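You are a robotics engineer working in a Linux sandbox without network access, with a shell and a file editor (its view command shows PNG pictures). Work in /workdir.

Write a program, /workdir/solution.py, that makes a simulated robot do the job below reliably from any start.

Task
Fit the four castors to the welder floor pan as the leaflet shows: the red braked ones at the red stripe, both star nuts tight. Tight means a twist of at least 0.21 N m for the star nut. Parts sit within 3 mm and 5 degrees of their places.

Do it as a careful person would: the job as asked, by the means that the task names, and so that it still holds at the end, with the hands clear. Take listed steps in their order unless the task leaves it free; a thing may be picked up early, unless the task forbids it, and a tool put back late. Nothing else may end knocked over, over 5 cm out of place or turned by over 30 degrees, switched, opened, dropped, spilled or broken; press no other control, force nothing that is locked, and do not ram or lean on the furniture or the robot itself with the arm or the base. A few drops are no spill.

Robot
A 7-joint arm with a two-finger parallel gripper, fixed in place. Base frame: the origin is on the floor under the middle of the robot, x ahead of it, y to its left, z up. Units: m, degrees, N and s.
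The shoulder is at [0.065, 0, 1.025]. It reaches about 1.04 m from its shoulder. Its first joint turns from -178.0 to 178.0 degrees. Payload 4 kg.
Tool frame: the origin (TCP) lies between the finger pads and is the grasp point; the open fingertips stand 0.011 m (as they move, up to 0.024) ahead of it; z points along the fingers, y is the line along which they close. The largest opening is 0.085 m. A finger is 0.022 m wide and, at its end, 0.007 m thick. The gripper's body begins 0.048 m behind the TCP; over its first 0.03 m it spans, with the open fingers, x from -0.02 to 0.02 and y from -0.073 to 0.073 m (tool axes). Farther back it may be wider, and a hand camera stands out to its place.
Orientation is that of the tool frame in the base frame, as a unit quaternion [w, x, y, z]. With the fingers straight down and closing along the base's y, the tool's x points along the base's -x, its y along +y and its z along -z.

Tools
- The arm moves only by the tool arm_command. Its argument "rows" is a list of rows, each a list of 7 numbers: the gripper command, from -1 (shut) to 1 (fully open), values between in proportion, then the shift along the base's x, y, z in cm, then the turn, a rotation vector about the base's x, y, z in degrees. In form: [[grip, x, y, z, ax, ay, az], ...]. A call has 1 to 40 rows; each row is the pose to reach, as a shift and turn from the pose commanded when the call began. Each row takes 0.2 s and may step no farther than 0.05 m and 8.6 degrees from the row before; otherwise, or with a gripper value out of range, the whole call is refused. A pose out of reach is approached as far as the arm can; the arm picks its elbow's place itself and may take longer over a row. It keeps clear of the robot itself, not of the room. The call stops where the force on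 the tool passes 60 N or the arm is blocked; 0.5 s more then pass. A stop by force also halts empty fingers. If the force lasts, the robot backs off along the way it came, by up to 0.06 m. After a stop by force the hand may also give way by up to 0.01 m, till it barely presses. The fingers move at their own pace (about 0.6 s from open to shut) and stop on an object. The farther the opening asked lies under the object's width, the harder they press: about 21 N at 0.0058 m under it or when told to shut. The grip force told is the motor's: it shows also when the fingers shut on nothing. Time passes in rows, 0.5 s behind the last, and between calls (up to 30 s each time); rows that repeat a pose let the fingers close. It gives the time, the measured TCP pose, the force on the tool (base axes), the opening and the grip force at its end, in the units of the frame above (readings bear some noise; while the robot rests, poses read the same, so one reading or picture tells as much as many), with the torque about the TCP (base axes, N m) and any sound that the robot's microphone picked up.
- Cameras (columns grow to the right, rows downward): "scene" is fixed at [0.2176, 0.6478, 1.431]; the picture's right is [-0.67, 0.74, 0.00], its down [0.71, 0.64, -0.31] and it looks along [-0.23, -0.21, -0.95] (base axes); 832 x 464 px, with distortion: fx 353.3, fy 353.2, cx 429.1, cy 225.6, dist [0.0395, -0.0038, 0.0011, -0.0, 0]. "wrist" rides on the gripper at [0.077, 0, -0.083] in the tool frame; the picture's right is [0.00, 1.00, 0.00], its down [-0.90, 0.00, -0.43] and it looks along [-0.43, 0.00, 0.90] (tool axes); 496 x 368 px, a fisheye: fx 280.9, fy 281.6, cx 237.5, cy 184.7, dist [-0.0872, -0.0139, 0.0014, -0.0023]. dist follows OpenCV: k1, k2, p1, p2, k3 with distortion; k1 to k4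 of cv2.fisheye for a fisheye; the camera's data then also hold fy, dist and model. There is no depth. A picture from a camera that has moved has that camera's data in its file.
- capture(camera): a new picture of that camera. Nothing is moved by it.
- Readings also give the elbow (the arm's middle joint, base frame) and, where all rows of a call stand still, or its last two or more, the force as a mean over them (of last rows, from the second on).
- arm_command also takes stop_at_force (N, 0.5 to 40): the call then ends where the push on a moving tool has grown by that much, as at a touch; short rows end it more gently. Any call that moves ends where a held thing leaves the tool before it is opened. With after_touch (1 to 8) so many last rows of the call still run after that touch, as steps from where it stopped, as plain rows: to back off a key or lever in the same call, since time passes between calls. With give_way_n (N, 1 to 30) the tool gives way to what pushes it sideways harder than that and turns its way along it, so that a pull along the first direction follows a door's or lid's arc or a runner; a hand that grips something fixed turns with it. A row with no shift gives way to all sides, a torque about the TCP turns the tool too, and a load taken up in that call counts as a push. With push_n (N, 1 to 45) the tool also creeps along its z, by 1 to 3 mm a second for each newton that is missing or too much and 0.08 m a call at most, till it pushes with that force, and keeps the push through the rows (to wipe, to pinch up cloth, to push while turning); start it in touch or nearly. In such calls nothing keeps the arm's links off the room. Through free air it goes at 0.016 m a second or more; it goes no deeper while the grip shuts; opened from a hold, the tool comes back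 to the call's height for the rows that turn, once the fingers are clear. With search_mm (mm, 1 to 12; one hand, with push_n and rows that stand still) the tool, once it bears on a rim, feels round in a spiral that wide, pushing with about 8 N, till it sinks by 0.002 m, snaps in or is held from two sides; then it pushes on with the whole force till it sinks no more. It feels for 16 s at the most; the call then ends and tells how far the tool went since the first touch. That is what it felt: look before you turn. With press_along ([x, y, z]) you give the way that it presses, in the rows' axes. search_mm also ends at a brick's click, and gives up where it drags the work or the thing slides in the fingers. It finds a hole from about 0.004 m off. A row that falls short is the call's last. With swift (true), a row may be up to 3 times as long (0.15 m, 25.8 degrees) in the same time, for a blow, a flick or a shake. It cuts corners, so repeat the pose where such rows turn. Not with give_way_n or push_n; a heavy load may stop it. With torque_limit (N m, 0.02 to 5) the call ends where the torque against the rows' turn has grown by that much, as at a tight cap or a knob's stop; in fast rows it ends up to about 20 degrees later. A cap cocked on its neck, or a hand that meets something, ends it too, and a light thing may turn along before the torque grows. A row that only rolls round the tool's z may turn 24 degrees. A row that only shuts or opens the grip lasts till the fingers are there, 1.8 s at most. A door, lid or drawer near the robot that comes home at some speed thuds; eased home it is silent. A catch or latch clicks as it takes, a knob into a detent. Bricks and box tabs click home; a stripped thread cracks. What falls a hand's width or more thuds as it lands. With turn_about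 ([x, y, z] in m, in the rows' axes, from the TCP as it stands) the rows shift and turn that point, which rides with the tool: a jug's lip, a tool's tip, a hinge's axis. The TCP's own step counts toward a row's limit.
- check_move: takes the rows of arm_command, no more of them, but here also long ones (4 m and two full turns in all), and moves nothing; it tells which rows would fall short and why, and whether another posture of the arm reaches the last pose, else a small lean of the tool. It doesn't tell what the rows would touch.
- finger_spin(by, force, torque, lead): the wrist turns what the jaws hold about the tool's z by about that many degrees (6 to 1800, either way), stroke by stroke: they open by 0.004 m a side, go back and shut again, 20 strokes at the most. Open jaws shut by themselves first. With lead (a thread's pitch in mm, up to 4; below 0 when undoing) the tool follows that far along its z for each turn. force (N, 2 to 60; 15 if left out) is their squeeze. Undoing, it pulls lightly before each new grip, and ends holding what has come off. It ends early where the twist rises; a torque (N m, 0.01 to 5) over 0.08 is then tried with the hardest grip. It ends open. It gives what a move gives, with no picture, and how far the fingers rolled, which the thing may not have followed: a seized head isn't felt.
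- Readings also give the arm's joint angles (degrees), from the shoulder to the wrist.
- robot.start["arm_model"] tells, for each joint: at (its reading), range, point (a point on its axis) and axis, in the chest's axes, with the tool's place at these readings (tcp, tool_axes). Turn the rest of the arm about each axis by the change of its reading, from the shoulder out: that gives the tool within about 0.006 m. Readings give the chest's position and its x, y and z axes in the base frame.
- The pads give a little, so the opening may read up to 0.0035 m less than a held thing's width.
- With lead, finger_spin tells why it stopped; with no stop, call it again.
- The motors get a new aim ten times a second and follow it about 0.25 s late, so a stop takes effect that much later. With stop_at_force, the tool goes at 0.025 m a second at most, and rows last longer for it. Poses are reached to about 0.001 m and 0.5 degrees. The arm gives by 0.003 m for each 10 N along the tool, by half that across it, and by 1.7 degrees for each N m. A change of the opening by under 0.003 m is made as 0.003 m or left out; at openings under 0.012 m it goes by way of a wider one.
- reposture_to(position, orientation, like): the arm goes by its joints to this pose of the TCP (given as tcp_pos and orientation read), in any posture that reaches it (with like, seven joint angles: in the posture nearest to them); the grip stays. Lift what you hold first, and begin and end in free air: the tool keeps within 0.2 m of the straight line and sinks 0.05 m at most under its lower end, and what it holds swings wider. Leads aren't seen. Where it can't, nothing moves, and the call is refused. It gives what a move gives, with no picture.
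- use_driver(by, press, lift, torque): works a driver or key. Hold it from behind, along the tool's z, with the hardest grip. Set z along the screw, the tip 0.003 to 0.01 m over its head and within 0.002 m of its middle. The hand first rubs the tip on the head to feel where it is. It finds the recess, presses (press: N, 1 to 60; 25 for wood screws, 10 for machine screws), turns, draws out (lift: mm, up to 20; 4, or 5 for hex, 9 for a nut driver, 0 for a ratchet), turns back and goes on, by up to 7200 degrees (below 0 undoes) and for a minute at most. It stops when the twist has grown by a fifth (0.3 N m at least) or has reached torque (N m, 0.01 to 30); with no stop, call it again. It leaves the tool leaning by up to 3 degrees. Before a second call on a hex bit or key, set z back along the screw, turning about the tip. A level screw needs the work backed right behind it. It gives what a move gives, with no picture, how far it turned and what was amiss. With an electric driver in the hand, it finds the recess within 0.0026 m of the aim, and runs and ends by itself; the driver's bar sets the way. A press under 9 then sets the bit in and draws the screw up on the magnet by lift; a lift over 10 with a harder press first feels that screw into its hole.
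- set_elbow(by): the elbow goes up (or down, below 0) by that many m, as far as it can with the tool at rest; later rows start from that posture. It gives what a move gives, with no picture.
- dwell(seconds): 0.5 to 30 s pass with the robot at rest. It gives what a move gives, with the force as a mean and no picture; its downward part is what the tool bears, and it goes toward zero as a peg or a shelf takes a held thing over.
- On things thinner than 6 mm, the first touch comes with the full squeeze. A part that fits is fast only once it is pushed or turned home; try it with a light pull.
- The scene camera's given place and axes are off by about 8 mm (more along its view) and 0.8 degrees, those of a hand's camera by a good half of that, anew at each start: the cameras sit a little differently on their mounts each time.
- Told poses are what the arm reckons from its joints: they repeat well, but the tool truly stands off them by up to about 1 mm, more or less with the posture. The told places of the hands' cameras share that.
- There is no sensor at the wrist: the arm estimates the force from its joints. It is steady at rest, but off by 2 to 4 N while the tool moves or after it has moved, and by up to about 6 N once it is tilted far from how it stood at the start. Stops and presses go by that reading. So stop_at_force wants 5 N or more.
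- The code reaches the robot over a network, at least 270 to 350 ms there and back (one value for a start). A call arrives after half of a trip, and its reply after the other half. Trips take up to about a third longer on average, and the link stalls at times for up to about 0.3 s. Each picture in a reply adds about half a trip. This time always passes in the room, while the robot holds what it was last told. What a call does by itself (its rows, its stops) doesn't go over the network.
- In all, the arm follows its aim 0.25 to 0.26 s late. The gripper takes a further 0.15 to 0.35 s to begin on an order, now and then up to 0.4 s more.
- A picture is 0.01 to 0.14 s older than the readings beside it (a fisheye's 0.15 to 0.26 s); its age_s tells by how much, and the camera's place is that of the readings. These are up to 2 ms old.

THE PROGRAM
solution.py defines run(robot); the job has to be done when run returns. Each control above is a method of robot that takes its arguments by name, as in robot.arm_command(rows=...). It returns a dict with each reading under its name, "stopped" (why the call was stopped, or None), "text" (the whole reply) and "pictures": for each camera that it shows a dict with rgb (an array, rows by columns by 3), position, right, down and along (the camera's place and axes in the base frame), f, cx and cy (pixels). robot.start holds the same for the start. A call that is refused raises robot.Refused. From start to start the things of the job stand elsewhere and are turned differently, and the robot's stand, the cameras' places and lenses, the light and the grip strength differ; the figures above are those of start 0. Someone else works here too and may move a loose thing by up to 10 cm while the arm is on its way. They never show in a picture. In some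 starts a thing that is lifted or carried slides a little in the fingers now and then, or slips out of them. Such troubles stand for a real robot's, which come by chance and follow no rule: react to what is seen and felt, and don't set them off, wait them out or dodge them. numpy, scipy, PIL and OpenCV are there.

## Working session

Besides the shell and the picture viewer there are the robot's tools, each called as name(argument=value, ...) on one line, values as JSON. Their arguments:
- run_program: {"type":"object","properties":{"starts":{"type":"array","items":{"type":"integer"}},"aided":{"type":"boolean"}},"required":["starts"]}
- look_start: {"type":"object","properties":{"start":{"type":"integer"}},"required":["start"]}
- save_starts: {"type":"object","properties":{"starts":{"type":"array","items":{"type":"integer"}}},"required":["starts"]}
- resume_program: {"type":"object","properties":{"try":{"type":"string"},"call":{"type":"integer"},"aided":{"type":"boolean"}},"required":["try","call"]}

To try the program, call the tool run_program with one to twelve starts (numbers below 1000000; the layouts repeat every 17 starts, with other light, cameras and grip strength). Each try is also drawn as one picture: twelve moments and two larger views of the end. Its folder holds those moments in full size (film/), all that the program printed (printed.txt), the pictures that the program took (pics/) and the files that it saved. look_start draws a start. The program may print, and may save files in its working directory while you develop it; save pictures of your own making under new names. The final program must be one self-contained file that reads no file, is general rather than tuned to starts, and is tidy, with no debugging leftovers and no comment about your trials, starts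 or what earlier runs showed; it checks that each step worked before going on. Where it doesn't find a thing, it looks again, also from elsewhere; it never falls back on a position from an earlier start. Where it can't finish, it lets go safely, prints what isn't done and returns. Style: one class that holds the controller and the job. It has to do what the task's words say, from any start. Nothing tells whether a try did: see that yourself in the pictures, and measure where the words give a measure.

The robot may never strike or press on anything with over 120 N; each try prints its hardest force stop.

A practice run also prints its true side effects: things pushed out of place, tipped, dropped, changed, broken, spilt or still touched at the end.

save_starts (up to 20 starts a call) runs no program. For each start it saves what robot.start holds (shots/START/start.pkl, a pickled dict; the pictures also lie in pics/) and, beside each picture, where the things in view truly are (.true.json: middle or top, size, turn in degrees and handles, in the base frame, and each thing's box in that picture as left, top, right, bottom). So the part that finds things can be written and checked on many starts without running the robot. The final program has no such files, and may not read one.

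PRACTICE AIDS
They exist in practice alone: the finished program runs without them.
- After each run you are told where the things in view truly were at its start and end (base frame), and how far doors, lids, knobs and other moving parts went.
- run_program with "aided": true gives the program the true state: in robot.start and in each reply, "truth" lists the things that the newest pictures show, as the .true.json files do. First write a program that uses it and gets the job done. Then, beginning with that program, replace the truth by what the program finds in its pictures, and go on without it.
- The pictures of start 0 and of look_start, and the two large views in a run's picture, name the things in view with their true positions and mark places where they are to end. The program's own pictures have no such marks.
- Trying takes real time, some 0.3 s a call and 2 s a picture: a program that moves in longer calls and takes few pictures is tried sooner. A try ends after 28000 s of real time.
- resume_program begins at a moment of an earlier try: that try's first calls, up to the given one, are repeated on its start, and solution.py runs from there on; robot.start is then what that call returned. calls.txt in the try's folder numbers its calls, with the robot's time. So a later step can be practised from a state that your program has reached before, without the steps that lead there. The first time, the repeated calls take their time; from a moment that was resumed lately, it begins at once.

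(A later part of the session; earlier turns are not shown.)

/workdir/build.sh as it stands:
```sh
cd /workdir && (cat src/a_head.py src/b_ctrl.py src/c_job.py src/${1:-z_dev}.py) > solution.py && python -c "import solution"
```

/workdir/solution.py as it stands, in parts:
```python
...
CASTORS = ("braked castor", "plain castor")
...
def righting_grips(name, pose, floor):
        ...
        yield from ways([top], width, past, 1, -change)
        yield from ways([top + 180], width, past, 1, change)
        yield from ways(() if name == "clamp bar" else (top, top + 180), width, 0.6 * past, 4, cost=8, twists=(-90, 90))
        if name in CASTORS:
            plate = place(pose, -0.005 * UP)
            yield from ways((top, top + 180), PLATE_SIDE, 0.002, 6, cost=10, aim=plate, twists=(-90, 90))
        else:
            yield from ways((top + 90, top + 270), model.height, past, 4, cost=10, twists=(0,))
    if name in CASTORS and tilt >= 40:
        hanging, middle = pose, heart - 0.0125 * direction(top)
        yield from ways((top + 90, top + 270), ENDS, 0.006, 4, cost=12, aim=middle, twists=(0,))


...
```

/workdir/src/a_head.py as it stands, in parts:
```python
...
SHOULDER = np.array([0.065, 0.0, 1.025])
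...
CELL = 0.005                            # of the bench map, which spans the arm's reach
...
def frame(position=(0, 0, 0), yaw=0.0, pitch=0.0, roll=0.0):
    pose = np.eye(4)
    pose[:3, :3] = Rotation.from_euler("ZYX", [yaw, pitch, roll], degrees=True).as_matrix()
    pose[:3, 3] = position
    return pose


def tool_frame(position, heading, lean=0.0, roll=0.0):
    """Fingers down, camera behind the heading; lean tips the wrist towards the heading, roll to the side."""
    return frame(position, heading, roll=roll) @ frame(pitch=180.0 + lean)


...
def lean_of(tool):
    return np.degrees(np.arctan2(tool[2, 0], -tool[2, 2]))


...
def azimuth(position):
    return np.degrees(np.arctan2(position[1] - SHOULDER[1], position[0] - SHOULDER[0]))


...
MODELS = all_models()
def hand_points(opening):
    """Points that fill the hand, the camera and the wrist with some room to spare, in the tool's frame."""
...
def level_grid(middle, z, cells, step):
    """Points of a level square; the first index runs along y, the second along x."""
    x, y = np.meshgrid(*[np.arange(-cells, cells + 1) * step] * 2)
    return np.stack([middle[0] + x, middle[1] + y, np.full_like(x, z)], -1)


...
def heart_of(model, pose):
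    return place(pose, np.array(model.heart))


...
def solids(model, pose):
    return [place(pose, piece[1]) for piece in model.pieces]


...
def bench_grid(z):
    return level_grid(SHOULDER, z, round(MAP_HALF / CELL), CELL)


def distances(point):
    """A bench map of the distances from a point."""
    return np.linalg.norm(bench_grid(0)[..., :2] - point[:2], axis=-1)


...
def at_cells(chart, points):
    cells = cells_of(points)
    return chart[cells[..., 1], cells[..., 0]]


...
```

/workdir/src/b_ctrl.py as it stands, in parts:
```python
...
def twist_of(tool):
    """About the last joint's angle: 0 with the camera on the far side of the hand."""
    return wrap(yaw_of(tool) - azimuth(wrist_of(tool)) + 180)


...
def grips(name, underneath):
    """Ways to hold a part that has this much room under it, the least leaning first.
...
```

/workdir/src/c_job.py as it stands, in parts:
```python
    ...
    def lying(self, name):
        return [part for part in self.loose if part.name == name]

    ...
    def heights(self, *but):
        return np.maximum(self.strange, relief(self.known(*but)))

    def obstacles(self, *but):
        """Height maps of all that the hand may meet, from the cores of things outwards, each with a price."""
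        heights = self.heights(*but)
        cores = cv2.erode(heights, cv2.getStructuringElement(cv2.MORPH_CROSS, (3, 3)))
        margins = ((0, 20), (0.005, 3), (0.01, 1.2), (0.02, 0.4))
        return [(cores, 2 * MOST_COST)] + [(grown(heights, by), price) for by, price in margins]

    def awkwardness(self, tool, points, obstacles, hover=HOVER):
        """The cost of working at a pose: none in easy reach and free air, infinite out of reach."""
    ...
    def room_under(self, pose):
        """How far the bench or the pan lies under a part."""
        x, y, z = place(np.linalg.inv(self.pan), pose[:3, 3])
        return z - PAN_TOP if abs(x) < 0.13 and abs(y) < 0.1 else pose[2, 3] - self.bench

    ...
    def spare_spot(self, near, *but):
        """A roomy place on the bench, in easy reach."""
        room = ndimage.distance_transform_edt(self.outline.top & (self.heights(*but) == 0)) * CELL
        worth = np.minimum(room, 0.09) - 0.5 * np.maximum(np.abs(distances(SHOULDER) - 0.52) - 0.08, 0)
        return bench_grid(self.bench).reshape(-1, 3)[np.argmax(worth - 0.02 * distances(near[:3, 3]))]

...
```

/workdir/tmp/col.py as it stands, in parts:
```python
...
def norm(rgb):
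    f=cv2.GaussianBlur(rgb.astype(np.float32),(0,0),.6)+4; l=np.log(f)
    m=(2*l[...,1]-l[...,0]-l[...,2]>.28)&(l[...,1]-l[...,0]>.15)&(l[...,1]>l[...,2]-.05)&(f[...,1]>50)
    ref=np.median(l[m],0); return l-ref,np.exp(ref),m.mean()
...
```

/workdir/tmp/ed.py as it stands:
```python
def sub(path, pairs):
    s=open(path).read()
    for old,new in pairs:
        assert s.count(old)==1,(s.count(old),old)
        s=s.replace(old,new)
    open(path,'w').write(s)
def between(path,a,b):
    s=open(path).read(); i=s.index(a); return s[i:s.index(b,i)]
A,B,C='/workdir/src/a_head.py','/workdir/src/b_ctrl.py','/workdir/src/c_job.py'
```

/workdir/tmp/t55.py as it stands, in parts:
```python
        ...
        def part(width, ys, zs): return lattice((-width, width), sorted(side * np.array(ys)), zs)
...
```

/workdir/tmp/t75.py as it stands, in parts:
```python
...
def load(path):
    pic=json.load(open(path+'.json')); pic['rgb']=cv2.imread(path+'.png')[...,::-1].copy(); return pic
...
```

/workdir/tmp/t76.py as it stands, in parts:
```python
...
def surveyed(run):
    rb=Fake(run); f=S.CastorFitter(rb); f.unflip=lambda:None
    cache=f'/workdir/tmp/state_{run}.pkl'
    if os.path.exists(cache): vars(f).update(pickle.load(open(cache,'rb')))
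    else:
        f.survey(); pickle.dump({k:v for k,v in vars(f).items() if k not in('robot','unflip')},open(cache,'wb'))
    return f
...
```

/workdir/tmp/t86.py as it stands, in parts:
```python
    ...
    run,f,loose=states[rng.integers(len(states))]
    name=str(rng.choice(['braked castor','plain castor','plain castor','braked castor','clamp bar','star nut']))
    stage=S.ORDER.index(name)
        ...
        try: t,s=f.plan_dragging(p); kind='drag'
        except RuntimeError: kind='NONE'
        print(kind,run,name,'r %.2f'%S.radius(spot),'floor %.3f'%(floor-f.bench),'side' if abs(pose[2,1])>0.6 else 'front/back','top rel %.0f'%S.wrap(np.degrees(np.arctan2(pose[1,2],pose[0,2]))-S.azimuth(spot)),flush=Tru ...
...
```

run_program(starts=[1,6,10,15,16,3,4])

```text
start 1: the program crashed; ended at 112 s after 44 calls; force stops 1, the hardest at 60 N; side effects: pan plain1 fork is still touched; picture: runs/067_start1/film.png
truly, at the start (base frame, m): welder floor pan middle [0.311, 0.513, 0.756], turned -49.0 degrees; braked castor middle [0.438, 0.366, 0.732], turned -150.0 degrees; braked castor middle [0.068, 0.612, 0.732], turned -106.0 degrees; clamp bar middle [0.169, 0.707, 0.739], turned 52.0 degrees; wide washer middle [0.179, 0.387, 0.746], turned -36.0 degrees; plain castor middle [0.242, 0.741, 0.732], turned -124.0 degrees; plain castor middle [0.514, 0.407, 0.732], turned 20.0 degrees; clamp bar middle [0.441, 0.194, 0.739], turned 179.0 degrees; wide washer middle [0.225, 0.353, 0.746], turned -36.0 degrees; star nut middle [0.083, 0.443, 0.736], turned 51.0 degrees; star nut middle [0.388, 0.28, 0.736], turned -24.0 degrees; braked castor wheel middle [0.426, 0.359, 0.771], turned to -0.0 degrees (shut 0.0, open 360.0);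 braked castor pedal middle [0.408, 0.349, 0.742], turned to -0.0 degrees (shut 0.0, open 24.0); braked castor fork middle [0.434, 0.363, 0.752], turned to 0.0 degrees (shut 0.0, open 360.0); plain castor wheel middle [0.528, 0.412, 0.771], turned to -0.0 degrees (shut 0.0, open 360.0); plain castor fork middle [0.519, 0.409, 0.752], turned to 0.0 degrees (shut 0.0, open 360.0)
truly, at the end (base frame, m): welder floor pan middle [0.311, 0.513, 0.756], turned -49.0 degrees; braked castor middle [0.438, 0.366, 0.732], turned -150.0 degrees; braked castor middle [0.068, 0.612, 0.732], turned -106.0 degrees; clamp bar middle [0.169, 0.707, 0.739], turned 52.0 degrees; wide washer middle [0.179, 0.387, 0.746], turned -36.0 degrees; plain castor middle [0.463, 0.374, 0.86], turned 135.0 degrees; plain castor middle [0.514, 0.407, 0.732], turned 20.0 degrees; clamp bar middle [0.441, 0.194, 0.739], turned 179.0 degrees; wide washer middle [0.225, 0.353, 0.746], turned -36.0 degrees; star nut middle [0.083, 0.443, 0.736], turned 51.0 degrees; star nut middle [0.388, 0.28, 0.736], turned -24.0 degrees; plain castor wheel middle [0.484, 0.355, 0.889], turned to -1.1 degrees (shut 0.0, open 360.0); plain castor fork middle [0.474, 0.364, 0.873], turned to 1.3 degrees (shut 0.0, open 360.0); braked castor wheel middle [0.426, 0.359, 0.771], turned to -0.0 degrees (shut 0.0, open 360.0); plain castor wheel middle [0.528, 0.412, 0.771], turned to -0.0 degrees (shut 0.0, open 360.0); braked castor fork middle [0.434, 0.363, 0.752], turned to 0.0 degrees (shut 0.0, open 360.0)
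truly, parts that move: braked castor wheel turns from 0 (shut) to 360 (open) degrees: -0 at the start, -0 to -0 on the way, -0 at the end; braked castor pedal turns from 0 (shut) to 24 (open) degrees: -0 at the start, -0 to -0 on the way, -0 at the end; braked castor fork turns from 0 (shut) to 360 (open) degrees: 0 at the start, 0 to 0 on the way, 0 at the end; plain castor wheel turns from 0 (shut) to 360 (open) degrees: -0 at the start, -0.3 to -0 on the way, -0.3 at the end; plain castor fork turns from 0 (shut) to 360 (open) degrees: 0 at the start, 0 to 1.3 on the way, 1.3 at the end; plain castor wheel turns from 0 (shut) to 360 (open) degrees: -0.3 at the start, -0.3 to -0.3 on the way, -0.3 at the end; plain castor wheel turns from 0 (shut) to 360 (open) degrees: -0 at the start, -0 to -0 on the way, -0 at the end; plain castor wheel turns from 0 (shut) to 360 (open) degrees: -0.3 at the start, -0.3 to -0.3 on the way, -0.3 at the end
Traceback (most recent call last):
  File "solution.py", line 1802, in run
    f.travel(end); f.lower_to(shifted(end, -0.012 * UP))
    ~~~~~~~~^^^^^
  File "solution.py", line 1421, in travel
    raise RuntimeError(f"the arm did not get through ({self.reply['stopped']})")
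RuntimeError: the arm did not get through (stopped in row 5: the force on the tool passed its limit at 60 N (the readings are from after the stop); the commanded pose is now the measured one)

start 6: the program ran to its end; ended at 560 s after 196 calls; force stops 0; side effects: none; picture: runs/067_start6/film.png
truly, at the start (base frame, m): welder floor pan middle [0.364, 0.478, 0.756], turned 132.0 degrees; braked castor middle [0.503, 0.299, 0.732], turned -166.0 degrees; braked castor middle [0.216, 0.626, 0.732], turned 174.0 degrees; clamp bar middle [0.187, 0.454, 0.739], turned 55.0 degrees; wide washer middle [0.22, 0.374, 0.746], turned -45.0 degrees; plain castor middle [0.29, 0.769, 0.732], turned 98.0 degrees; plain castor middle [0.629, 0.364, 0.732], turned 155.0 degrees; clamp bar middle [0.384, 0.235, 0.739], turned -80.0 degrees; wide washer middle [0.261, 0.333, 0.746], turned -45.0 degrees; star nut middle [0.142, 0.405, 0.736], turned -27.0 degrees; star nut middle [0.326, 0.297, 0.736], turned 37.0 degrees; brass outlet guide middle [0.017, 0.664, 0.746], turned 45.0 degrees; braked castor wheel middle [0.202, 0.628, 0.771], turned to -0.0 degrees (shut 0.0, open 360.0); braked castor pedal middle [0.181, 0.63, 0.742], turned to -0.0 degrees (shut 0.0, open 24.0); braked castor fork middle [0.211, 0.627, 0.752], turned to 0.0 degrees (shut 0.0, open 360.0); washer rest middle [0.24, 0.354, 0.737], turned -45.0 degrees
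truly, at the end (base frame, m): welder floor pan middle [0.364, 0.478, 0.756], turned 132.0 degrees; braked castor middle [0.503, 0.299, 0.732], turned -166.0 degrees; braked castor middle [0.133, 0.584, 0.732], turned -89.0 degrees; clamp bar middle [0.185, 0.451, 0.739], turned 63.0 degrees; wide washer middle [0.22, 0.374, 0.746], turned -45.0 degrees; plain castor middle [0.29, 0.769, 0.732], turned 98.0 degrees; plain castor middle [0.629, 0.364, 0.732], turned 155.0 degrees; clamp bar middle [0.384, 0.235, 0.739], turned -80.0 degrees; wide washer middle [0.261, 0.333, 0.746], turned -45.0 degrees; star nut middle [0.142, 0.405, 0.736], turned -27.0 degrees; star nut middle [0.326, 0.297, 0.736], turned 37.0 degrees; braked castor wheel middle [0.133, 0.57, 0.771], turned to 2.7 degrees (shut 0.0, open 360.0); braked castor fork middle [0.133, 0.579, 0.752], turned to -3.5 degrees (shut 0.0, open 360.0); braked castor pedal middle [0.132, 0.55, 0.742], turned to -0.0 degrees (shut 0.0, open 24.0); brass outlet guide middle [0.017, 0.664, 0.746], turned 45.0 degrees; thumb nut middle [0.078, 0.728, 0.736], turned -45.0 degrees
truly, parts that move: braked castor wheel turns from 0 (shut) to 360 (open) degrees: -0 at the start, -96.4 to 29.8 on the way, 2.7 at the end; braked castor pedal turns from 0 (shut) to 24 (open) degrees: -0 at the start, -0 to 1.2 on the way, -0 at the end; braked castor fork turns from 0 (shut) to 360 (open) degrees: 0 at the start, -3.5 to 8 on the way, -3.5 at the end; braked castor wheel turns from 0 (shut) to 360 (open) degrees: -0 at the start, -0 to -0 on the way, -0 at the end; braked castor wheel turns from 0 (shut) to 360 (open) degrees: -0 at the start, -0 to -0 on the way, -0 at the end; braked castor fork turns from 0 (shut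) to 360 (open) degrees: 0 at the start, 0 to 0 on the way, 0 at the end; braked castor fork turns from 0 (shut) to 360 (open) degrees: 0 at the start, 0 to 0 on the way, 0 at the end; plain castor wheel turns from 0 (shut) to 360 (open) degrees: -0 at the start, -0 to -0 on the way, -0 at the end
braked castor
   204 ends [0.187 0.581] tilt 120 side -0.11 trail 0.86 top 97 score 0.83 (0.069, -15)
   278 drag [0.168 0.539] tilt 120 side -0.08 trail 0.87 top 79 score 0.58 (0.02, 0)
   drag [-0.054 -0.061  0.   ] 0
Setback after 321 s: the fingers missed the braked castor
   450 None [0.172 0.509] tilt 110 side -0.94 trail -0.09 top 87 score 0.76 (0.0497, -40)
standing again

start 10: the program ran to its end; ended at 509 s after 182 calls; force stops 0; side effects: none; picture: runs/067_start10/film.png
truly, at the start (base frame, m): welder floor pan middle [0.4, 0.513, 0.756], turned -45.0 degrees; braked castor middle [0.45, 0.306, 0.732], turned 45.0 degrees; braked castor middle [0.135, 0.685, 0.732], turned -41.0 degrees; clamp bar middle [0.211, 0.586, 0.739], turned -73.0 degrees; wide washer middle [0.297, 0.323, 0.746], turned -42.0 degrees; plain castor middle [0.282, 0.78, 0.732], turned 105.0 degrees; plain castor middle [0.59, 0.417, 0.732], turned 145.0 degrees; clamp bar middle [0.477, 0.186, 0.739], turned 30.0 degrees; wide washer middle [0.34, 0.284, 0.746], turned -42.0 degrees; star nut middle [0.221, 0.331, 0.736], turned -85.0 degrees; star nut middle [0.267, 0.381, 0.736], turned 89.0 degrees; braked castor wheel middle [0.46, 0.316, 0.771], turned to -0.0 degrees (shut 0.0, open 360.0); braked castor fork middle [0.453, 0.31, 0.752], turned to 0.0 degrees (shut 0.0, open 360.0); braked castor pedal middle [0.474, 0.33, 0.742], turned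 to -0.0 degrees (shut 0.0, open 24.0); washer rest middle [0.318, 0.304, 0.737], turned -42.0 degrees; plain castor wheel middle [0.578, 0.425, 0.771], turned to -0.0 degrees (shut 0.0, open 360.0)
truly, at the end (base frame, m): welder floor pan middle [0.4, 0.513, 0.756], turned -45.0 degrees; braked castor middle [0.45, 0.306, 0.732], turned 45.0 degrees; braked castor middle [0.075, 0.626, 0.732], turned -7.0 degrees; clamp bar middle [0.211, 0.586, 0.739], turned -73.0 degrees; wide washer middle [0.297, 0.323, 0.746], turned -42.0 degrees; plain castor middle [0.282, 0.78, 0.732], turned 105.0 degrees; plain castor middle [0.59, 0.417, 0.732], turned 145.0 degrees; clamp bar middle [0.477, 0.186, 0.739], turned 30.0 degrees; wide washer middle [0.34, 0.284, 0.746], turned -42.0 degrees; star nut middle [0.221, 0.331, 0.736], turned -85.0 degrees; star nut middle [0.267, 0.381, 0.736], turned 89.0 degrees; braked castor wheel middle [0.077, 0.612, 0.771], turned to -9.3 degrees (shut 0.0, open 360.0); braked castor fork middle [0.075, 0.621, 0.752], turned to -72.2 degrees (shut 0.0, open 360.0); braked castor pedal middle [0.081, 0.592, 0.742], turned to -0.0 degrees (shut 0.0, open 24.0); brass outlet guide middle [0.052, 0.7, 0.746], turned 45.0 degrees; grooved feed roll middle [-0.007, 0.735, 0.736], turned -45.0 degrees
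truly, parts that move: braked castor wheel turns from 0 (shut) to 360 (open) degrees: -0 at the start, -48.2 to 9.8 on the way, -9.3 at the end; braked castor fork turns from 0 (shut) to 360 (open) degrees: 0 at the start, -79.4 to 8.1 on the way, -72.2 at the end; braked castor pedal turns from 0 (shut) to 24 (open) degrees: -0 at the start, -0 to 0.4 on the way, -0 at the end; plain castor wheel turns from 0 (shut) to 360 (open) degrees: -0 at the start, -0 to -0 on the way, -0 at the end; plain castor fork turns from 0 (shut) to 360 (open) degrees: 0 at the start, 0 to 0 on the way, 0 at the end; plain castor wheel turns from 0 (shut) to 360 (open) degrees: -0 at the start, -0 to -0 on the way, -0 at the end; plain castor wheel turns from 0 (shut) to 360 (open) degrees: -0 at the start, -0 to -0 on the way, -0 at the end
braked castor
   214 ends [0.118 0.613] tilt 112 side -0.07 trail 0.92 top 95 score 0.85 (0.069, 15)
   286 drag [0.123 0.61 ] tilt 111 side -0.11 trail 0.93 top 103 score 0.84 (0.02, 0)
   drag [ 0.03  -0.076  0.   ] 0
   423 None [0.122 0.603] tilt 118 side 0.88 trail 0.01 top 106 score 0.78 (0.0497, 35)
standing again

start 15: the program crashed; ended at 114 s after 47 calls; force stops 0; side effects: pan braked1 fork is still touched; picture: runs/067_start15/film.png
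truly, at the start (base frame, m): welder floor pan middle [0.354, 0.534, 0.756], turned -46.0 degrees; braked castor middle [0.489, 0.307, 0.732], turned 21.0 degrees; braked castor middle [0.206, 0.771, 0.732], turned 153.0 degrees; clamp bar middle [0.103, 0.621, 0.739], turned -80.0 degrees; wide washer middle [0.243, 0.403, 0.746], turned -62.0 degrees; plain castor middle [0.29, 0.814, 0.732], turned 140.0 degrees; plain castor middle [0.535, 0.416, 0.732], turned -168.0 degrees; clamp bar middle [0.456, 0.233, 0.739], turned 41.0 degrees; wide washer middle [0.27, 0.352, 0.746], turned -62.0 degrees; star nut middle [0.101, 0.501, 0.736], turned -123.0 degrees; star nut middle [0.363, 0.282, 0.736], turned -27.0 degrees; washer rest middle [0.257, 0.378, 0.737], turned -62.0 degrees; braked castor wheel middle [0.194, 0.777, 0.771], turned to -0.0 degrees (shut 0.0, open 360.0); plain castor wheel middle [0.521, 0.413, 0.771], turned to -0.0 degrees (shut 0.0, open 360.0); braked castor wheel middle [0.502, 0.312, 0.771], turned to -0.0 degrees (shut 0.0, open 360.0); braked castor fork middle [0.494, 0.309, 0.752], turned to 0.0 degrees (shut 0.0, open 360.0)
truly, at the end (base frame, m): welder floor pan middle [0.354, 0.534, 0.756], turned -46.0 degrees; braked castor middle [0.435, 0.378, 0.816], turned 136.0 degrees; braked castor middle [0.206, 0.771, 0.732], turned 153.0 degrees; clamp bar middle [0.103, 0.621, 0.739], turned -80.0 degrees; wide washer middle [0.243, 0.403, 0.746], turned -62.0 degrees; plain castor middle [0.29, 0.814, 0.732], turned 140.0 degrees; plain castor middle [0.535, 0.416, 0.732], turned -168.0 degrees; clamp bar middle [0.456, 0.233, 0.739], turned 41.0 degrees; wide washer middle [0.27, 0.352, 0.746], turned -62.0 degrees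; star nut middle [0.101, 0.501, 0.736], turned -123.0 degrees; star nut middle [0.363, 0.282, 0.736], turned -27.0 degrees; braked castor wheel middle [0.456, 0.356, 0.844], turned to 0.0 degrees (shut 0.0, open 360.0); braked castor fork middle [0.446, 0.366, 0.828], turned to -0.1 degrees (shut 0.0, open 360.0); braked castor pedal middle [0.432, 0.381, 0.852], turned to -0.0 degrees (shut 0.0, open 24.0); plain castor wheel middle [0.521, 0.413, 0.771], turned to -0.0 degrees (shut 0.0, open 360.0); plain castor fork middle [0.53, 0.415, 0.752], turned to 0.0 degrees (shut 0.0, open 360.0)
truly, parts that move: braked castor wheel turns from 0 (shut) to 360 (open) degrees: -0 at the start, -0 to -0 on the way, -0 at the end; plain castor wheel turns from 0 (shut) to 360 (open) degrees: -0 at the start, -0 to -0 on the way, -0 at the end; braked castor wheel turns from 0 (shut) to 360 (open) degrees: -0 at the start, -0 to -0 on the way, -0 at the end; braked castor fork turns from 0 (shut) to 360 (open) degrees: 0 at the start, -0.1 to 0 on the way, -0.1 at the end; plain castor fork turns from 0 (shut) to 360 (open) degrees: 0 at the start, 0 to 0 on the way, 0 at the end; braked castor wheel turns from 0 (shut) to 360 (open) degrees: -0 at the start, -0 to -0 on the way, 0 at the end; braked castor pedal turns from 0 (shut) to 24 (open) degrees: -0 at the start, -0 to -0 on the way, -0 at the end
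Traceback (most recent call last):
  File "solution.py", line 1802, in run
    f.travel(end); f.lower_to(shifted(end, -0.012 * UP))
    ~~~~~~~~^^^^^
  File "solution.py", line 1421, in travel
    raise RuntimeError(f"the arm did not get through ({self.reply['stopped']})")
RuntimeError: the arm did not get through (stopped in row 9: the arm was blocked (upper arm on something outside); the commanded pose is now the measured one)

start 16: the program crashed; ended at 107 s after 43 calls; force stops 0; side effects: pan plain1 fork is still touched; picture: runs/067_start16/film.png
truly, at the start (base frame, m): welder floor pan middle [0.404, 0.449, 0.756], turned 43.0 degrees; braked castor middle [0.432, 0.25, 0.732], turned 164.0 degrees; braked castor middle [0.215, 0.597, 0.732], turned -118.0 degrees; clamp bar middle [0.053, 0.538, 0.739], turned 64.0 degrees; wide washer middle [0.168, 0.411, 0.746], turned -31.0 degrees; plain castor middle [0.257, 0.732, 0.732], turned -131.0 degrees; plain castor middle [0.609, 0.363, 0.732], turned -164.0 degrees; clamp bar middle [0.497, 0.164, 0.739], turned -75.0 degrees; wide washer middle [0.218, 0.382, 0.746], turned -31.0 degrees; star nut middle [0.082, 0.419, 0.736], turned 68.0 degrees; star nut middle [0.285, 0.169, 0.736], turned -149.0 degrees; washer rest middle [0.193, 0.397, 0.737], turned -31.0 degrees; braked castor wheel middle [0.208, 0.585, 0.771], turned to -0.0 degrees (shut 0.0, open 360.0); braked castor pedal middle [0.199, 0.567, 0.742], turned to -0.0 degrees (shut 0.0, open 24.0); braked castor fork middle [0.212, 0.593, 0.752], turned to 0.0 degrees (shut 0.0, open 360.0); braked castor wheel middle [0.418, 0.253, 0.771], turned to -0.0 degrees (shut 0.0, open 360.0)
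truly, at the end (base frame, m): welder floor pan middle [0.404, 0.449, 0.756], turned 43.0 degrees; braked castor middle [0.432, 0.25, 0.732], turned 164.0 degrees; braked castor middle [0.215, 0.597, 0.732], turned -118.0 degrees; clamp bar middle [0.053, 0.538, 0.739], turned 64.0 degrees; wide washer middle [0.168, 0.411, 0.746], turned -31.0 degrees; plain castor middle [0.511, 0.363, 0.87], turned 138.0 degrees; plain castor middle [0.609, 0.363, 0.732], turned -164.0 degrees; clamp bar middle [0.497, 0.164, 0.739], turned -75.0 degrees; wide washer middle [0.218, 0.382, 0.746], turned -31.0 degrees; star nut middle [0.082, 0.419, 0.736], turned 68.0 degrees; star nut middle [0.285, 0.169, 0.736], turned -149.0 degrees; plain castor wheel middle [0.531, 0.34, 0.898], turned to -0.3 degrees (shut 0.0, open 360.0); plain castor fork middle [0.521, 0.351, 0.882], turned to -0.1 degrees (shut 0.0, open 360.0); plain castor wheel middle [0.596, 0.359, 0.771], turned to -0.0 degrees (shut 0.0, open 360.0); plain castor fork middle [0.605, 0.361, 0.752], turned to 0.0 degrees (shut 0.0, open 360.0); braked castor wheel middle [0.418, 0.253, 0.771], turned to -0.0 degrees (shut 0.0, open 360.0)
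truly, parts that move: braked castor wheel turns from 0 (shut) to 360 (open) degrees: -0 at the start, -0 to -0 on the way, -0 at the end; braked castor pedal turns from 0 (shut) to 24 (open) degrees: -0 at the start, -0 to -0 on the way, -0 at the end; braked castor fork turns from 0 (shut) to 360 (open) degrees: 0 at the start, 0 to 0 on the way, 0 at the end; braked castor wheel turns from 0 (shut) to 360 (open) degrees: -0 at the start, -0 to -0 on the way, -0 at the end; braked castor wheel turns from 0 (shut) to 360 (open) degrees: -0 at the start, -0 to -0 on the way, -0 at the end; plain castor wheel turns from 0 (shut) to 360 (open) degrees: -0 at the start, -0.1 to -0 on the way, -0.1 at the end; plain castor fork turns from 0 (shut) to 360 (open) degrees: 0 at the start, -0.1 to 0.2 on the way, -0.1 at the end; plain castor wheel turns from 0 (shut) to 360 (open) degrees: -0.1 at the start, -0.1 to -0.1 on the way, -0.1 at the end
Traceback (most recent call last):
  File "solution.py", line 1802, in run
    f.travel(end); f.lower_to(shifted(end, -0.012 * UP))
    ~~~~~~~~^^^^^
  File "solution.py", line 1421, in travel
    raise RuntimeError(f"the arm did not get through ({self.reply['stopped']})")
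RuntimeError: the arm did not get through (stopped in row 5: the arm was blocked (forearm on something outside); the commanded pose is now the measured one)

start 3: the program crashed; ended at 85 s after 31 calls; force stops 0; side effects: none; picture: runs/067_start3/film.png
truly, at the start (base frame, m): welder floor pan middle [0.5, 0.562, 0.756], turned -71.0 degrees; braked castor middle [0.59, 0.35, 0.732], turned 117.0 degrees; braked castor middle [0.259, 0.683, 0.732], turned -141.0 degrees; clamp bar middle [0.167, 0.596, 0.739], turned 7.0 degrees; wide washer middle [0.276, 0.502, 0.746], turned -42.0 degrees; plain castor middle [0.339, 0.76, 0.732], turned 167.0 degrees; plain castor middle [0.66, 0.253, 0.732], turned 76.0 degrees; clamp bar middle [0.547, 0.211, 0.739], turned 27.0 degrees; wide washer middle [0.319, 0.463, 0.746], turned -42.0 degrees; star nut middle [0.37, 0.406, 0.736], turned -44.0 degrees; star nut middle [0.391, 0.307, 0.736], turned -101.0 degrees; washer rest middle [0.297, 0.483, 0.737], turned -42.0 degrees; brass outlet guide middle [0.123, 0.7, 0.746], turned 45.0 degrees; braked castor wheel middle [0.248, 0.675, 0.771], turned to -0.0 degrees (shut 0.0, open 360.0); braked castor pedal middle [0.232, 0.662, 0.742], turned to -0.0 degrees (shut 0.0, open 24.0); braked castor fork middle [0.255, 0.68, 0.752], turned to 0.0 degrees (shut 0.0, open 360.0)
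truly, at the end (base frame, m): welder floor pan middle [0.5, 0.562, 0.756], turned -71.0 degrees; braked castor middle [0.59, 0.35, 0.732], turned 117.0 degrees; braked castor middle [0.259, 0.683, 0.732], turned -141.0 degrees; clamp bar middle [0.167, 0.596, 0.739], turned 7.0 degrees; wide washer middle [0.276, 0.502, 0.746], turned -42.0 degrees; plain castor middle [0.339, 0.76, 0.732], turned 167.0 degrees; plain castor middle [0.66, 0.253, 0.732], turned 76.0 degrees; clamp bar middle [0.547, 0.211, 0.739], turned 27.0 degrees; wide washer middle [0.319, 0.463, 0.746], turned -42.0 degrees; star nut middle [0.37, 0.406, 0.736], turned -44.0 degrees; star nut middle [0.391, 0.307, 0.736], turned -101.0 degrees; plain castor wheel middle [0.663, 0.267, 0.771], turned to -0.0 degrees (shut 0.0, open 360.0); plain castor fork middle [0.661, 0.258, 0.752], turned to 0.0 degrees (shut 0.0, open 360.0); braked castor wheel middle [0.584, 0.363, 0.771], turned to -0.0 degrees (shut 0.0, open 360.0); braked castor fork middle [0.588, 0.355, 0.752], turned to 0.0 degrees (shut 0.0, open 360.0); braked castor pedal middle [0.574, 0.381, 0.742], turned to -0.0 degrees (shut 0.0, open 24.0)
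truly, parts that move: braked castor wheel turns from 0 (shut) to 360 (open) degrees: -0 at the start, -0 to -0 on the way, -0 at the end; braked castor pedal turns from 0 (shut) to 24 (open) degrees: -0 at the start, -0 to -0 on the way, -0 at the end; braked castor fork turns from 0 (shut) to 360 (open) degrees: 0 at the start, 0 to 0 on the way, 0 at the end; braked castor wheel turns from 0 (shut) to 360 (open) degrees: -0 at the start, -0 to -0 on the way, -0 at the end; braked castor wheel turns from 0 (shut) to 360 (open) degrees: -0 at the start, -0 to -0 on the way, -0 at the end; plain castor wheel turns from 0 (shut) to 360 (open) degrees: -0 at the start, -0 to -0 on the way, -0 at the end; plain castor fork turns from 0 (shut) to 360 (open) degrees: 0 at the start, 0 to 0 on the way, 0 at the end
Traceback (most recent call last):
  File "solution.py", line 1800, in run
    f.pick(part, g)
    ~~~~~~^^^^^^^^^
  File "solution.py", line 1456, in pick
    self.hover(part.pose @ grip.tool, grip.width)
    ~~~~~~~~~~^^^^^^^^^^^^^^^^^^^^^^^^^^^^^^^^^^^
  File "solution.py", line 1426, in hover
    self.travel(shifted(target, HOVER * UP))
    ~~~~~~~~~~~^^^^^^^^^^^^^^^^^^^^^^^^^^^^^
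  File "solution.py", line 1421, in travel
    raise RuntimeError(f"the arm did not get through ({self.reply['stopped']})")
RuntimeError: the arm did not get through (stopped in row 11: the arm was blocked (forearm on something outside); the commanded pose is now the measured one)

start 4: the program ran to its end; ended at 776 s after 292 calls; force stops 0; side effects: none; picture: runs/067_start4/film.png
truly, at the start (base frame, m): welder floor pan middle [0.409, 0.453, 0.756], turned -47.0 degrees; braked castor middle [0.545, 0.271, 0.732], turned -121.0 degrees; braked castor middle [0.257, 0.571, 0.732], turned -72.0 degrees; clamp bar middle [0.078, 0.581, 0.739], turned 122.0 degrees; wide washer middle [0.356, 0.292, 0.746], turned -50.0 degrees; plain castor middle [0.215, 0.648, 0.732], turned -47.0 degrees; plain castor middle [0.61, 0.385, 0.732], turned -54.0 degrees; clamp bar middle [0.531, 0.13, 0.739], turned 167.0 degrees; wide washer middle [0.393, 0.248, 0.746], turned -50.0 degrees; star nut middle [0.197, 0.514, 0.736], turned -93.0 degrees; star nut middle [0.416, 0.167, 0.736], turned -35.0 degrees; braked castor wheel middle [0.538, 0.259, 0.771], turned to -0.0 degrees (shut 0.0, open 360.0); braked castor pedal middle [0.528, 0.242, 0.742], turned to -0.0 degrees (shut 0.0, open 24.0); braked castor fork middle [0.543, 0.267, 0.752], turned to 0.0 degrees (shut 0.0, open 360.0); washer rest middle [0.375, 0.27, 0.737], turned -50.0 degrees; plain castor wheel middle [0.618, 0.374, 0.771], turned to -0.0 degrees (shut 0.0, open 360.0)
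truly, at the end (base frame, m): welder floor pan middle [0.409, 0.453, 0.756], turned -47.0 degrees; braked castor middle [0.545, 0.271, 0.732], turned -121.0 degrees; braked castor middle [0.257, 0.571, 0.732], turned -72.0 degrees; clamp bar middle [0.078, 0.581, 0.739], turned 122.0 degrees; wide washer middle [0.356, 0.292, 0.746], turned -50.0 degrees; plain castor middle [0.215, 0.648, 0.732], turned -47.0 degrees; plain castor middle [0.184, 0.4, 0.732], turned -18.0 degrees; clamp bar middle [0.531, 0.13, 0.739], turned 167.0 degrees; wide washer middle [0.393, 0.248, 0.746], turned -50.0 degrees; star nut middle [0.197, 0.514, 0.736], turned -93.0 degrees; star nut middle [0.416, 0.167, 0.736], turned -35.0 degrees; plain castor wheel middle [0.191, 0.412, 0.771], turned to 130.0 degrees (shut 0.0, open 360.0); plain castor fork middle [0.186, 0.405, 0.752], turned to 78.3 degrees (shut 0.0, open 360.0); braked castor wheel middle [0.261, 0.558, 0.771], turned to -0.0 degrees (shut 0.0, open 360.0); braked castor pedal middle [0.267, 0.538, 0.742], turned to -0.0 degrees (shut 0.0, open 24.0); braked castor fork middle [0.258, 0.566, 0.752], turned to 0.0 degrees (shut 0.0, open 360.0)
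truly, parts that move: braked castor wheel turns from 0 (shut) to 360 (open) degrees: -0 at the start, -0 to -0 on the way, -0 at the end; braked castor pedal turns from 0 (shut) to 24 (open) degrees: -0 at the start, -0 to -0 on the way, -0 at the end; braked castor fork turns from 0 (shut) to 360 (open) degrees: 0 at the start, 0 to 0 on the way, 0 at the end; plain castor wheel turns from 0 (shut) to 360 (open) degrees: -0 at the start, -51.2 to 194.3 on the way, 130 at the end; braked castor wheel turns from 0 (shut) to 360 (open) degrees: -0 at the start, -0 to -0 on the way, -0 at the end; braked castor wheel turns from 0 (shut) to 360 (open) degrees: -0 at the start, -0 to -0 on the way, -0 at the end; plain castor fork turns from 0 (shut) to 360 (open) degrees: 0 at the start, -1.1 to 84.9 on the way, 78.3 at the end; plain castor wheel turns from 0 (shut) to 360 (open) degrees: -0 at the start, -0 to -0 on the way, -0 at the end
plain castor
   215 ends [0.157 0.423] tilt 72 side -0.06 trail -0.95 top -96 score 0.71 (0.069, -15)
Setback after 256 s: the plain castor could not be lifted (stopped in row 4: the held thing left the tool; the commanded pose is now the measured one)
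   338 drag [0.192 0.402] tilt 73 side -0.02 trail -0.96 top -89 score 0.70 (0.02, 0)
   drag [ 0.017 -0.045  0.   ] 0
   459 None [0.202 0.392] tilt 70 side 0.03 trail -0.94 top -107 score 0.62 (0.02, 0)
Setback after 505 s: the fingers missed the plain castor
   588 None [0.204 0.4  ] tilt 102 side 0.98 trail -0.03 top -124 score 0.66 (0.0497, 0)
   680 None [0.223 0.375] tilt 99 side 0.98 trail -0.07 top 41 score 0.54 (0.0497, -40)
standing again
```

```bash
cd /workdir; sh build.sh z_final; cd tmp; export OMP_NUM_THREADS=1 OPENBLAS_NUM_THREADS=1; python - <<'EOF'
import cv2,glob,numpy as np
ims=[]
for s in (1,15,16,3):
    p=sorted(glob.glob(f'/workdir/runs/067_start{s}/film/*'))
    ims.append(cv2.imread([q for q in p if 'scene' in q or 'wrist' not in q][-1])); 
print(p[-4:]); ims=[cv2.resize(i,(832,464)) for i in ims]
cv2.imwrite('m.png',np.vstack([np.hstack(ims[:2]),np.hstack(ims[2:])]))
EOF
cat > t88.py <<'EOF'
from t76 import *
import sys
np.set_printoptions(precision=3,suppress=True)
for s in sys.argv[1:]:
    f=surveyed(f'067_start{s}'); print(s,'across',f.outline.across)
    ends=S.bench_grid(0)[f.outline.ends]; al=np.cross(S.UP,f.outline.across); d=(ends-S.SHOULDER)@al; print(' ends',d[d<0].max(),d[d>0].min() if (d>0).any() else None)
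    for name in S.CASTORS:
        for p in f.lying(name):
            spot=f.spare_spot(p.pose,p); ob=f.obstacles(p)
            print(' ',name[:5],p.pose[:2,3],'spot',spot[:2],'along %.2f'%((spot-S.SHOULDER)@al),[round(f.awkwardness(S.tool_frame(spot+0.03*S.UP,S.azimuth(spot)-180+90,l),S.hand_points(0.046),ob),1) for l in (-42,-30,-20,20,30,42)],
                  [(round(S.lean_of(g.tool)),round(S.twist_of(p.pose@g.tool)),round(f.awkwardness(p.pose@g.tool,S.hand_points(0.046),ob),1)) for g in S.grips(name,0) if g.steady and 34<abs(S.lean_of(g.tool))<41] if s=='3' else '')
EOF
(python t88.py 1 15 > o1.txt 2>&1 & python t88.py 16 3 > o2.txt 2>&1; wait); cat o1.txt o2.txt | sed 's/np.float64//g'
```

```text
['/workdir/runs/067_start3/film/08_73s.png', '/workdir/runs/067_start3/film/09_79s.png', '/workdir/runs/067_start3/film/10_84s.png', '/workdir/runs/067_start3/film/11_85s.png']
1 across [0.71  0.704 0.   ]
 ends -0.2323220566135605 0.8124526302044204
  brake [0.436 0.365] spot [0.53  0.285] along -0.12 [(0.5), (0.5), (0.2), (60.6), (60.8), (60.9)] 
  brake [0.067 0.611] spot [0.065 0.6  ] along 0.43 [(0.1), (0.2), (0.2), (0.6), (0.7), (0.9)] 
  plain [0.514 0.406] spot [0.56  0.335] along -0.11 [(0.1), (0.2), (0.2), (60.6), (60.7), (60.9)] 
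  plain [0.241 0.74 ] spot [0.53  0.285] along -0.12 [(20.1), (3.1), (0.2), (60.6), (60.8), (60.9)] 
15 across [0.71  0.704 0.   ]
 ends -0.23099256415567826 0.7920754690677285
  brake [0.49  0.309] spot [0.54 0.3 ] along -0.12 [(20.1), (20.2), (0.2), (60.6), (60.8), (60.9)] 
  brake [0.206 0.774] spot [0.18  0.475] along 0.26 [(0.1), (0.1), (0.2), (0.7), (0.8), (1.0)] 
  plain [0.291 0.816] spot [0.18  0.475] along 0.26 [(0.1), (0.1), (0.2), (0.7), (0.8), (1.0)] 
  plain [0.536 0.417] spot [0.51 0.41] along -0.02 [(20.1), (0.6), (0.2), (1.0), (60.7), (60.9)] 
16 across [0.71  0.704 0.   ]
 ends -0.2818835690849166 0.7032686414020721
  brake [0.214 0.598] spot [0.215 0.58 ] along 0.31 [(0.1), (0.2), (0.2), (0.6), (0.7), (0.9)] 
  brake [0.431 0.251] spot [0.495 0.27 ] along -0.11 [(0.1), (0.1), (0.2), (60.7), (60.8), (61.0)] 
  plain [0.257 0.731] spot [0.595 0.25 ] along -0.20 [(20.1), (20.2), (0.2), (60.6), (60.7), (60.9)] 
  plain [0.609 0.364] spot [0.565 0.33 ] along -0.12 [(0.1), (0.2), (0.2), (60.6), (60.7), (60.9)] 
3 across [0.704 0.71  0.   ]
 ends -0.33934351505043864 0.705215198976686
  brake [0.59 0.35] spot [0.555 0.345] along -0.11 [(0.1), (0.2), (0.2), (0.6), (60.7), (60.9)] [(-35, -82, (60.3)), (-35, 66, (20.1)), (35, -114, (1.0)), (35, 98, (60.6)), (-40, -80, (60.2)), (-40, 65, (20.1)), (40, -115, (1.1)), (40, 100, (60.6))]
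  brake [0.259 0.683] spot [0.485 0.32 ] along -0.07 [(0.1), (0.1), (0.2), (0.7), (1.2), (60.9)] [(-35, -29, inf), (-35, 133, (61.7)), (35, -47, (0.0)), (35, 151, inf), (-40, -29, inf), (-40, 131, inf), (40, -49, inf), (40, 151, inf)]
  plain [0.661 0.252] spot [0.485 0.32 ] along -0.07 [(0.1), (0.1), (0.2), (0.7), (1.2), (60.9)] [(-35, -110, (60.9)), (-35, 44, inf), (35, -136, inf), (35, 70, (60.1)), (-40, -108, (60.8)), (-40, 42, inf), (40, -138, inf), (40, 72, (60.1))]
  plain [0.339 0.76 ] spot [0.485 0.32 ] along -0.07 [(0.1), (0.1), (0.2), (0.7), (1.2), (60.9)] [(-35, -72, inf), (-35, 82, inf), (35, -98, inf), (35, 108, inf), (-40, -71, inf), (-40, 81, inf), (40, -99, inf), (40, 109, inf)]
```

View /workdir/tmp/m.png

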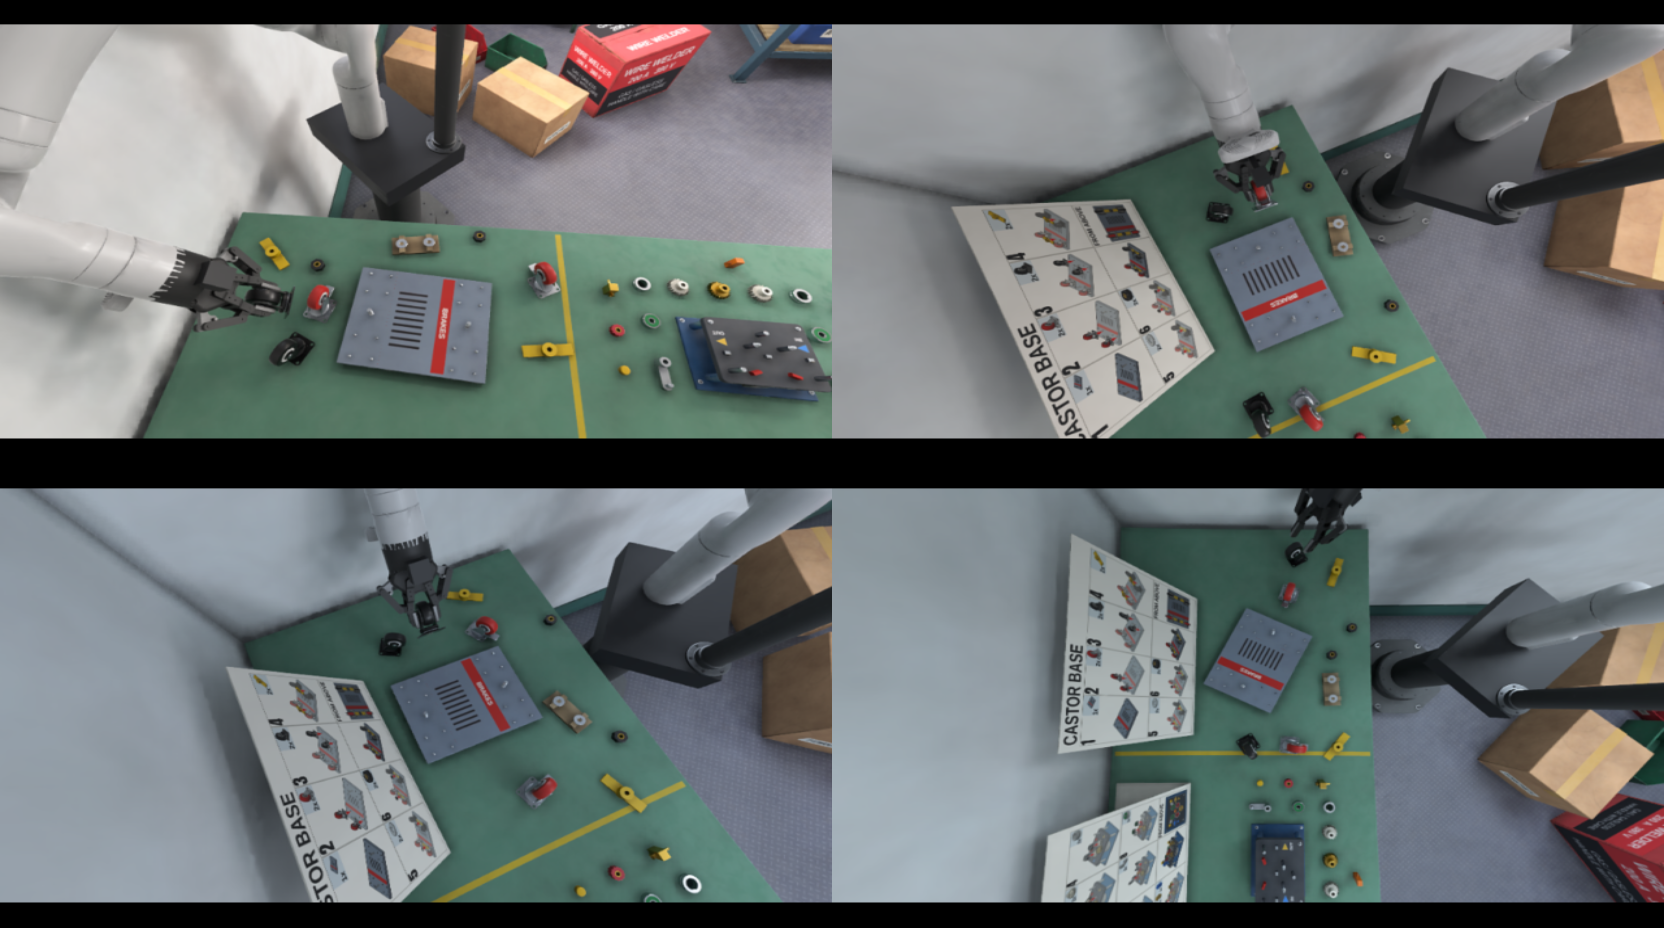

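```bash
cd /workdir/tmp; python - <<'EOF'
from ed import *
sub(B,[("    if name in CASTORS and tilt >= 40:\n","    if name in CASTORS and tilt > 85:           # only then does a pad come to lie flat under the plate\n")])
EOF
cd ..; sh build.sh z_final; awk 'length>120' solution.py; tail -4 solution.py; diff tmp/sol_064.py solution.py; cd tmp; export OMP_NUM_THREADS=1 OPENBLAS_NUM_THREADS=1; (python t75.py > o1.txt 2>&1 & python t86.py 2 200 > o2.txt 2>&1; wait); cat o1.txt | cut -c1-300; grep -v "^drag" o2.txt
```

```text
def run(robot):
    CastorFitter(robot).work()
46c46
< FORK, WHEEL, TREAD, PLATE_SIDE = 0.030, 0.020, 0.0497, 0.050    # widths by which a castor may be held
---
> FORK, WHEEL, TREAD, PLATE_SIDE, ENDS = 0.030, 0.020, 0.0497, 0.050, 0.069   # widths by which a castor may be held
759c759
<     no room for that, it is first only moved and laid across the arm, a castor also by the edges of its plate."""
---
>     no room or reach for that, it is first only moved and laid across the arm, by whichever sides are free."""
761c761
<     heart, yaw = heart_of(model, pose), yaw_of(pose)
---
>     heart, yaw, top = heart_of(model, pose), yaw_of(pose), np.degrees(np.arctan2(pose[1, 2], pose[0, 2]))
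780c780
<         hanging, top = pose, np.degrees(np.arctan2(pose[1, 2], pose[0, 2]))
---
>         hanging = pose
790a791,793
>     if name in CASTORS and tilt > 85:           # only then does a pad come to lie flat under the plate
>         hanging, middle = pose, heart - 0.0125 * direction(top)
>         yield from ways((top + 90, top + 270), ENDS, 0.006, 4, cost=12, aim=middle, twists=(0,))
1224c1227
<         score *= ramp(np.mean(coloured), 0.03, 0.12)
---
>         score *= ramp(np.mean(coloured), 0.03, 0.12) * at_cells(self.outline.top, heart_of(model, pose))
1371,1372c1374,1378
<         worth = np.minimum(room, size + 0.03) - 0.3 * distances(heart)
<         shift = bench_grid(heart[2]).reshape(-1, 3)[worth.argmax()] - heart
---
>         shifts = bench_grid(heart[2]) - heart
>         narrowest = np.min([at_cells(room, heart + share * shifts) for share in np.arange(0, 1, 0.125)], 0)
>         worth = np.minimum(room, size + 0.03) + 4 * np.minimum(narrowest, size) - 0.3 * distances(heart)
>         shift = shifts.reshape(-1, 3)[np.argmax(worth - np.maximum(distances(SHOULDER) - 0.66, 0))]
>         crown = at_cells(grown(relief(solids(model, part.pose)), CELL), heart)
1374,1375c1380,1381
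<         for heading, lean in itertools.product(range(0, 360, 15), range(-20, 21, 10)) if length > 0.008 else []:
<             tips = tool_frame(np.r_[heart[:2], body[:, 2].max()] + 0.006 * shift / length, heading, lean)
---
>         for heading, lean in itertools.product(range(0, 360, 15), range(-40, 41, 10)) if length > 0.008 else []:
>             tips = tool_frame(np.r_[heart[:2], crown] + 0.006 * shift / length, heading, lean)
[('braked castor', array([0.544, 0.271])), ('braked castor', array([0.257, 0.571])), ('plain castor', array([0.216, 0.648])), ('plain castor', array([0.611, 0.385])), ('clamp bar', array([0.531, 0.131])), ('clamp bar', array([0.079, 0.581])), ('washer rest', array([0.375, 0.27 ])), ('star nut', arra
['fit a braked castor', 'fit a plain castor', 'fit a plain castor', 'fit a clamp bar', 'fit a clamp bar', 'fit a washer', 'fit a washer', 'fit a star nut', 'fit a star nut', 'tighten a star nut', 'tighten a star nut']
plain castor [np.float64(0.0), np.float64(0.3)]
clamp bar [np.float64(1.8), np.float64(1.2)]
washer [np.float64(1.7), np.float64(1.7)]
star nut [np.float64(1.2), np.float64(1.2)]
0.02
-96.05729184896154
ok
ok
ok
NONE 037_start203 clamp bar r 0.46 floor 0.000 side top rel -4
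[(('ar nut', 'grip 0.013'), 3), (('ar nut', 'grip 0.028'), 31), (('castor', 'drag'), 1), (('castor', 'grip 0.020'), 51), (('castor', 'grip 0.050'), 73), (('castor', 'grip 0.069'), 2), (('mp bar', 'NONE'), 1), (('mp bar', 'drag'), 2), (('mp bar', 'grip 0.017'), 10), (('mp bar', 'grip 0.026'), 26)]
```

```bash
cd /workdir/tmp; export OMP_NUM_THREADS=1 OPENBLAS_NUM_THREADS=1; sed -i "s/        except RuntimeError: kind='NONE'/        except RuntimeError: kind='NONE'; pickle.dump((run,f.loose,f.fitted),open(f'none_{sys.argv[1]}_{k}.pkl','wb'))/; s/\['braked castor','plain castor','plain castor','braked castor','clamp bar','star nut'\]/sys.argv[3].split(',')/" t86.py; rm -f none_*; (python t86.py 3 300 "clamp bar" > o1.txt 2>&1 & python t86.py 4 300 "clamp bar,star nut,plain castor" > o2.txt 2>&1; wait); cat o1.txt o2.txt | grep -v "^drag"
cat > t89.py <<'EOF'
from t76 import *
ims=[]
for path in sorted(glob.glob('none_*.pkl'))[:6]:
    run,loose,fitted=pickle.load(open(path,'rb')); self=surveyed(run); self.loose,self.fitted=loose,fitted; part=loose[-1]
    from solution import MODELS,heart_of,solids,frame,ndimage,CELL,bench_grid,at_cells,distances,SHOULDER,level_grid
    model=MODELS[part.name]
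    heart, body = heart_of(model, part.pose), np.vstack(solids(model, part.pose))
    floor, size = heart[2] - self.room_under(frame(heart)), np.linalg.norm(body - heart, axis=1).max()
    room = ndimage.distance_transform_edt(self.outline.top & (self.heights(part) < floor + 0.001)) * CELL
    shifts = bench_grid(heart[2]) - heart
    narrowest = np.min([at_cells(room, heart + share * shifts) for share in np.arange(0, 1, 0.125)], 0)
    worth = np.minimum(room, size + 0.03) + 4 * np.minimum(narrowest, size) - 0.3 * distances(heart)
    shift = shifts.reshape(-1, 3)[np.argmax(worth - np.maximum(distances(SHOULDER) - 0.66, 0))]
    print(path,part.name,heart.round(3),shift.round(3),at_cells(room,heart))
    g=level_grid(heart,self.bench,200,0.001)
    im=(np.clip((at_cells(self.heights(part),g)-self.bench)/0.1,0,1)*255).astype(np.uint8); im=np.dstack([im]*3); im[~at_cells(self.outline.top,g)]=(0,0,128)
    for s in solids(model,part.pose): cv2.polylines(im,[cv2.convexHull(np.rint((s[:,:2]-heart[:2])*1000+200).astype(np.int32))],True,(255,255,0))
    cv2.arrowedLine(im,(200,200),tuple((200+shift[:2]*1000).astype(int).tolist()),(255,0,0),2); ims.append(im[::-1])
if ims: cv2.imwrite('m.png',np.hstack(ims)[...,::-1])
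EOF
python t89.py
```

```text
NONE 064_start256 clamp bar r 0.51 floor 0.000 side top rel -152
NONE 039_start227 clamp bar r 0.44 floor 0.000 side top rel 174
[(('mp bar', 'NONE'), 2), (('mp bar', 'drag'), 17), (('mp bar', 'grip 0.017'), 93), (('mp bar', 'grip 0.026'), 188)]
NONE 037_start202 plain castor r 0.87 floor 0.000 front/back top rel -135
[(('ar nut', 'drag'), 6), (('ar nut', 'grip 0.013'), 10), (('ar nut', 'grip 0.028'), 81), (('castor', 'NONE'), 1), (('castor', 'drag'), 8), (('castor', 'grip 0.020'), 48), (('castor', 'grip 0.050'), 48), (('castor', 'grip 0.069'), 6), (('mp bar', 'drag'), 8), (('mp bar', 'grip 0.017'), 25), (('mp bar', 'grip 0.026'), 59)]
none_3_272.pkl clamp bar [0.293 0.38  0.743] [-0.003 -0.005  0.   ] 0.018027756377319945
none_3_42.pkl clamp bar [0.522 0.232 0.743] [-0.002  0.003  0.   ] 0.07433034373659253
none_4_178.pkl plain castor [0.351 0.826 0.755] [-0.151 -0.181  0.   ] 0.08602325267042626
```

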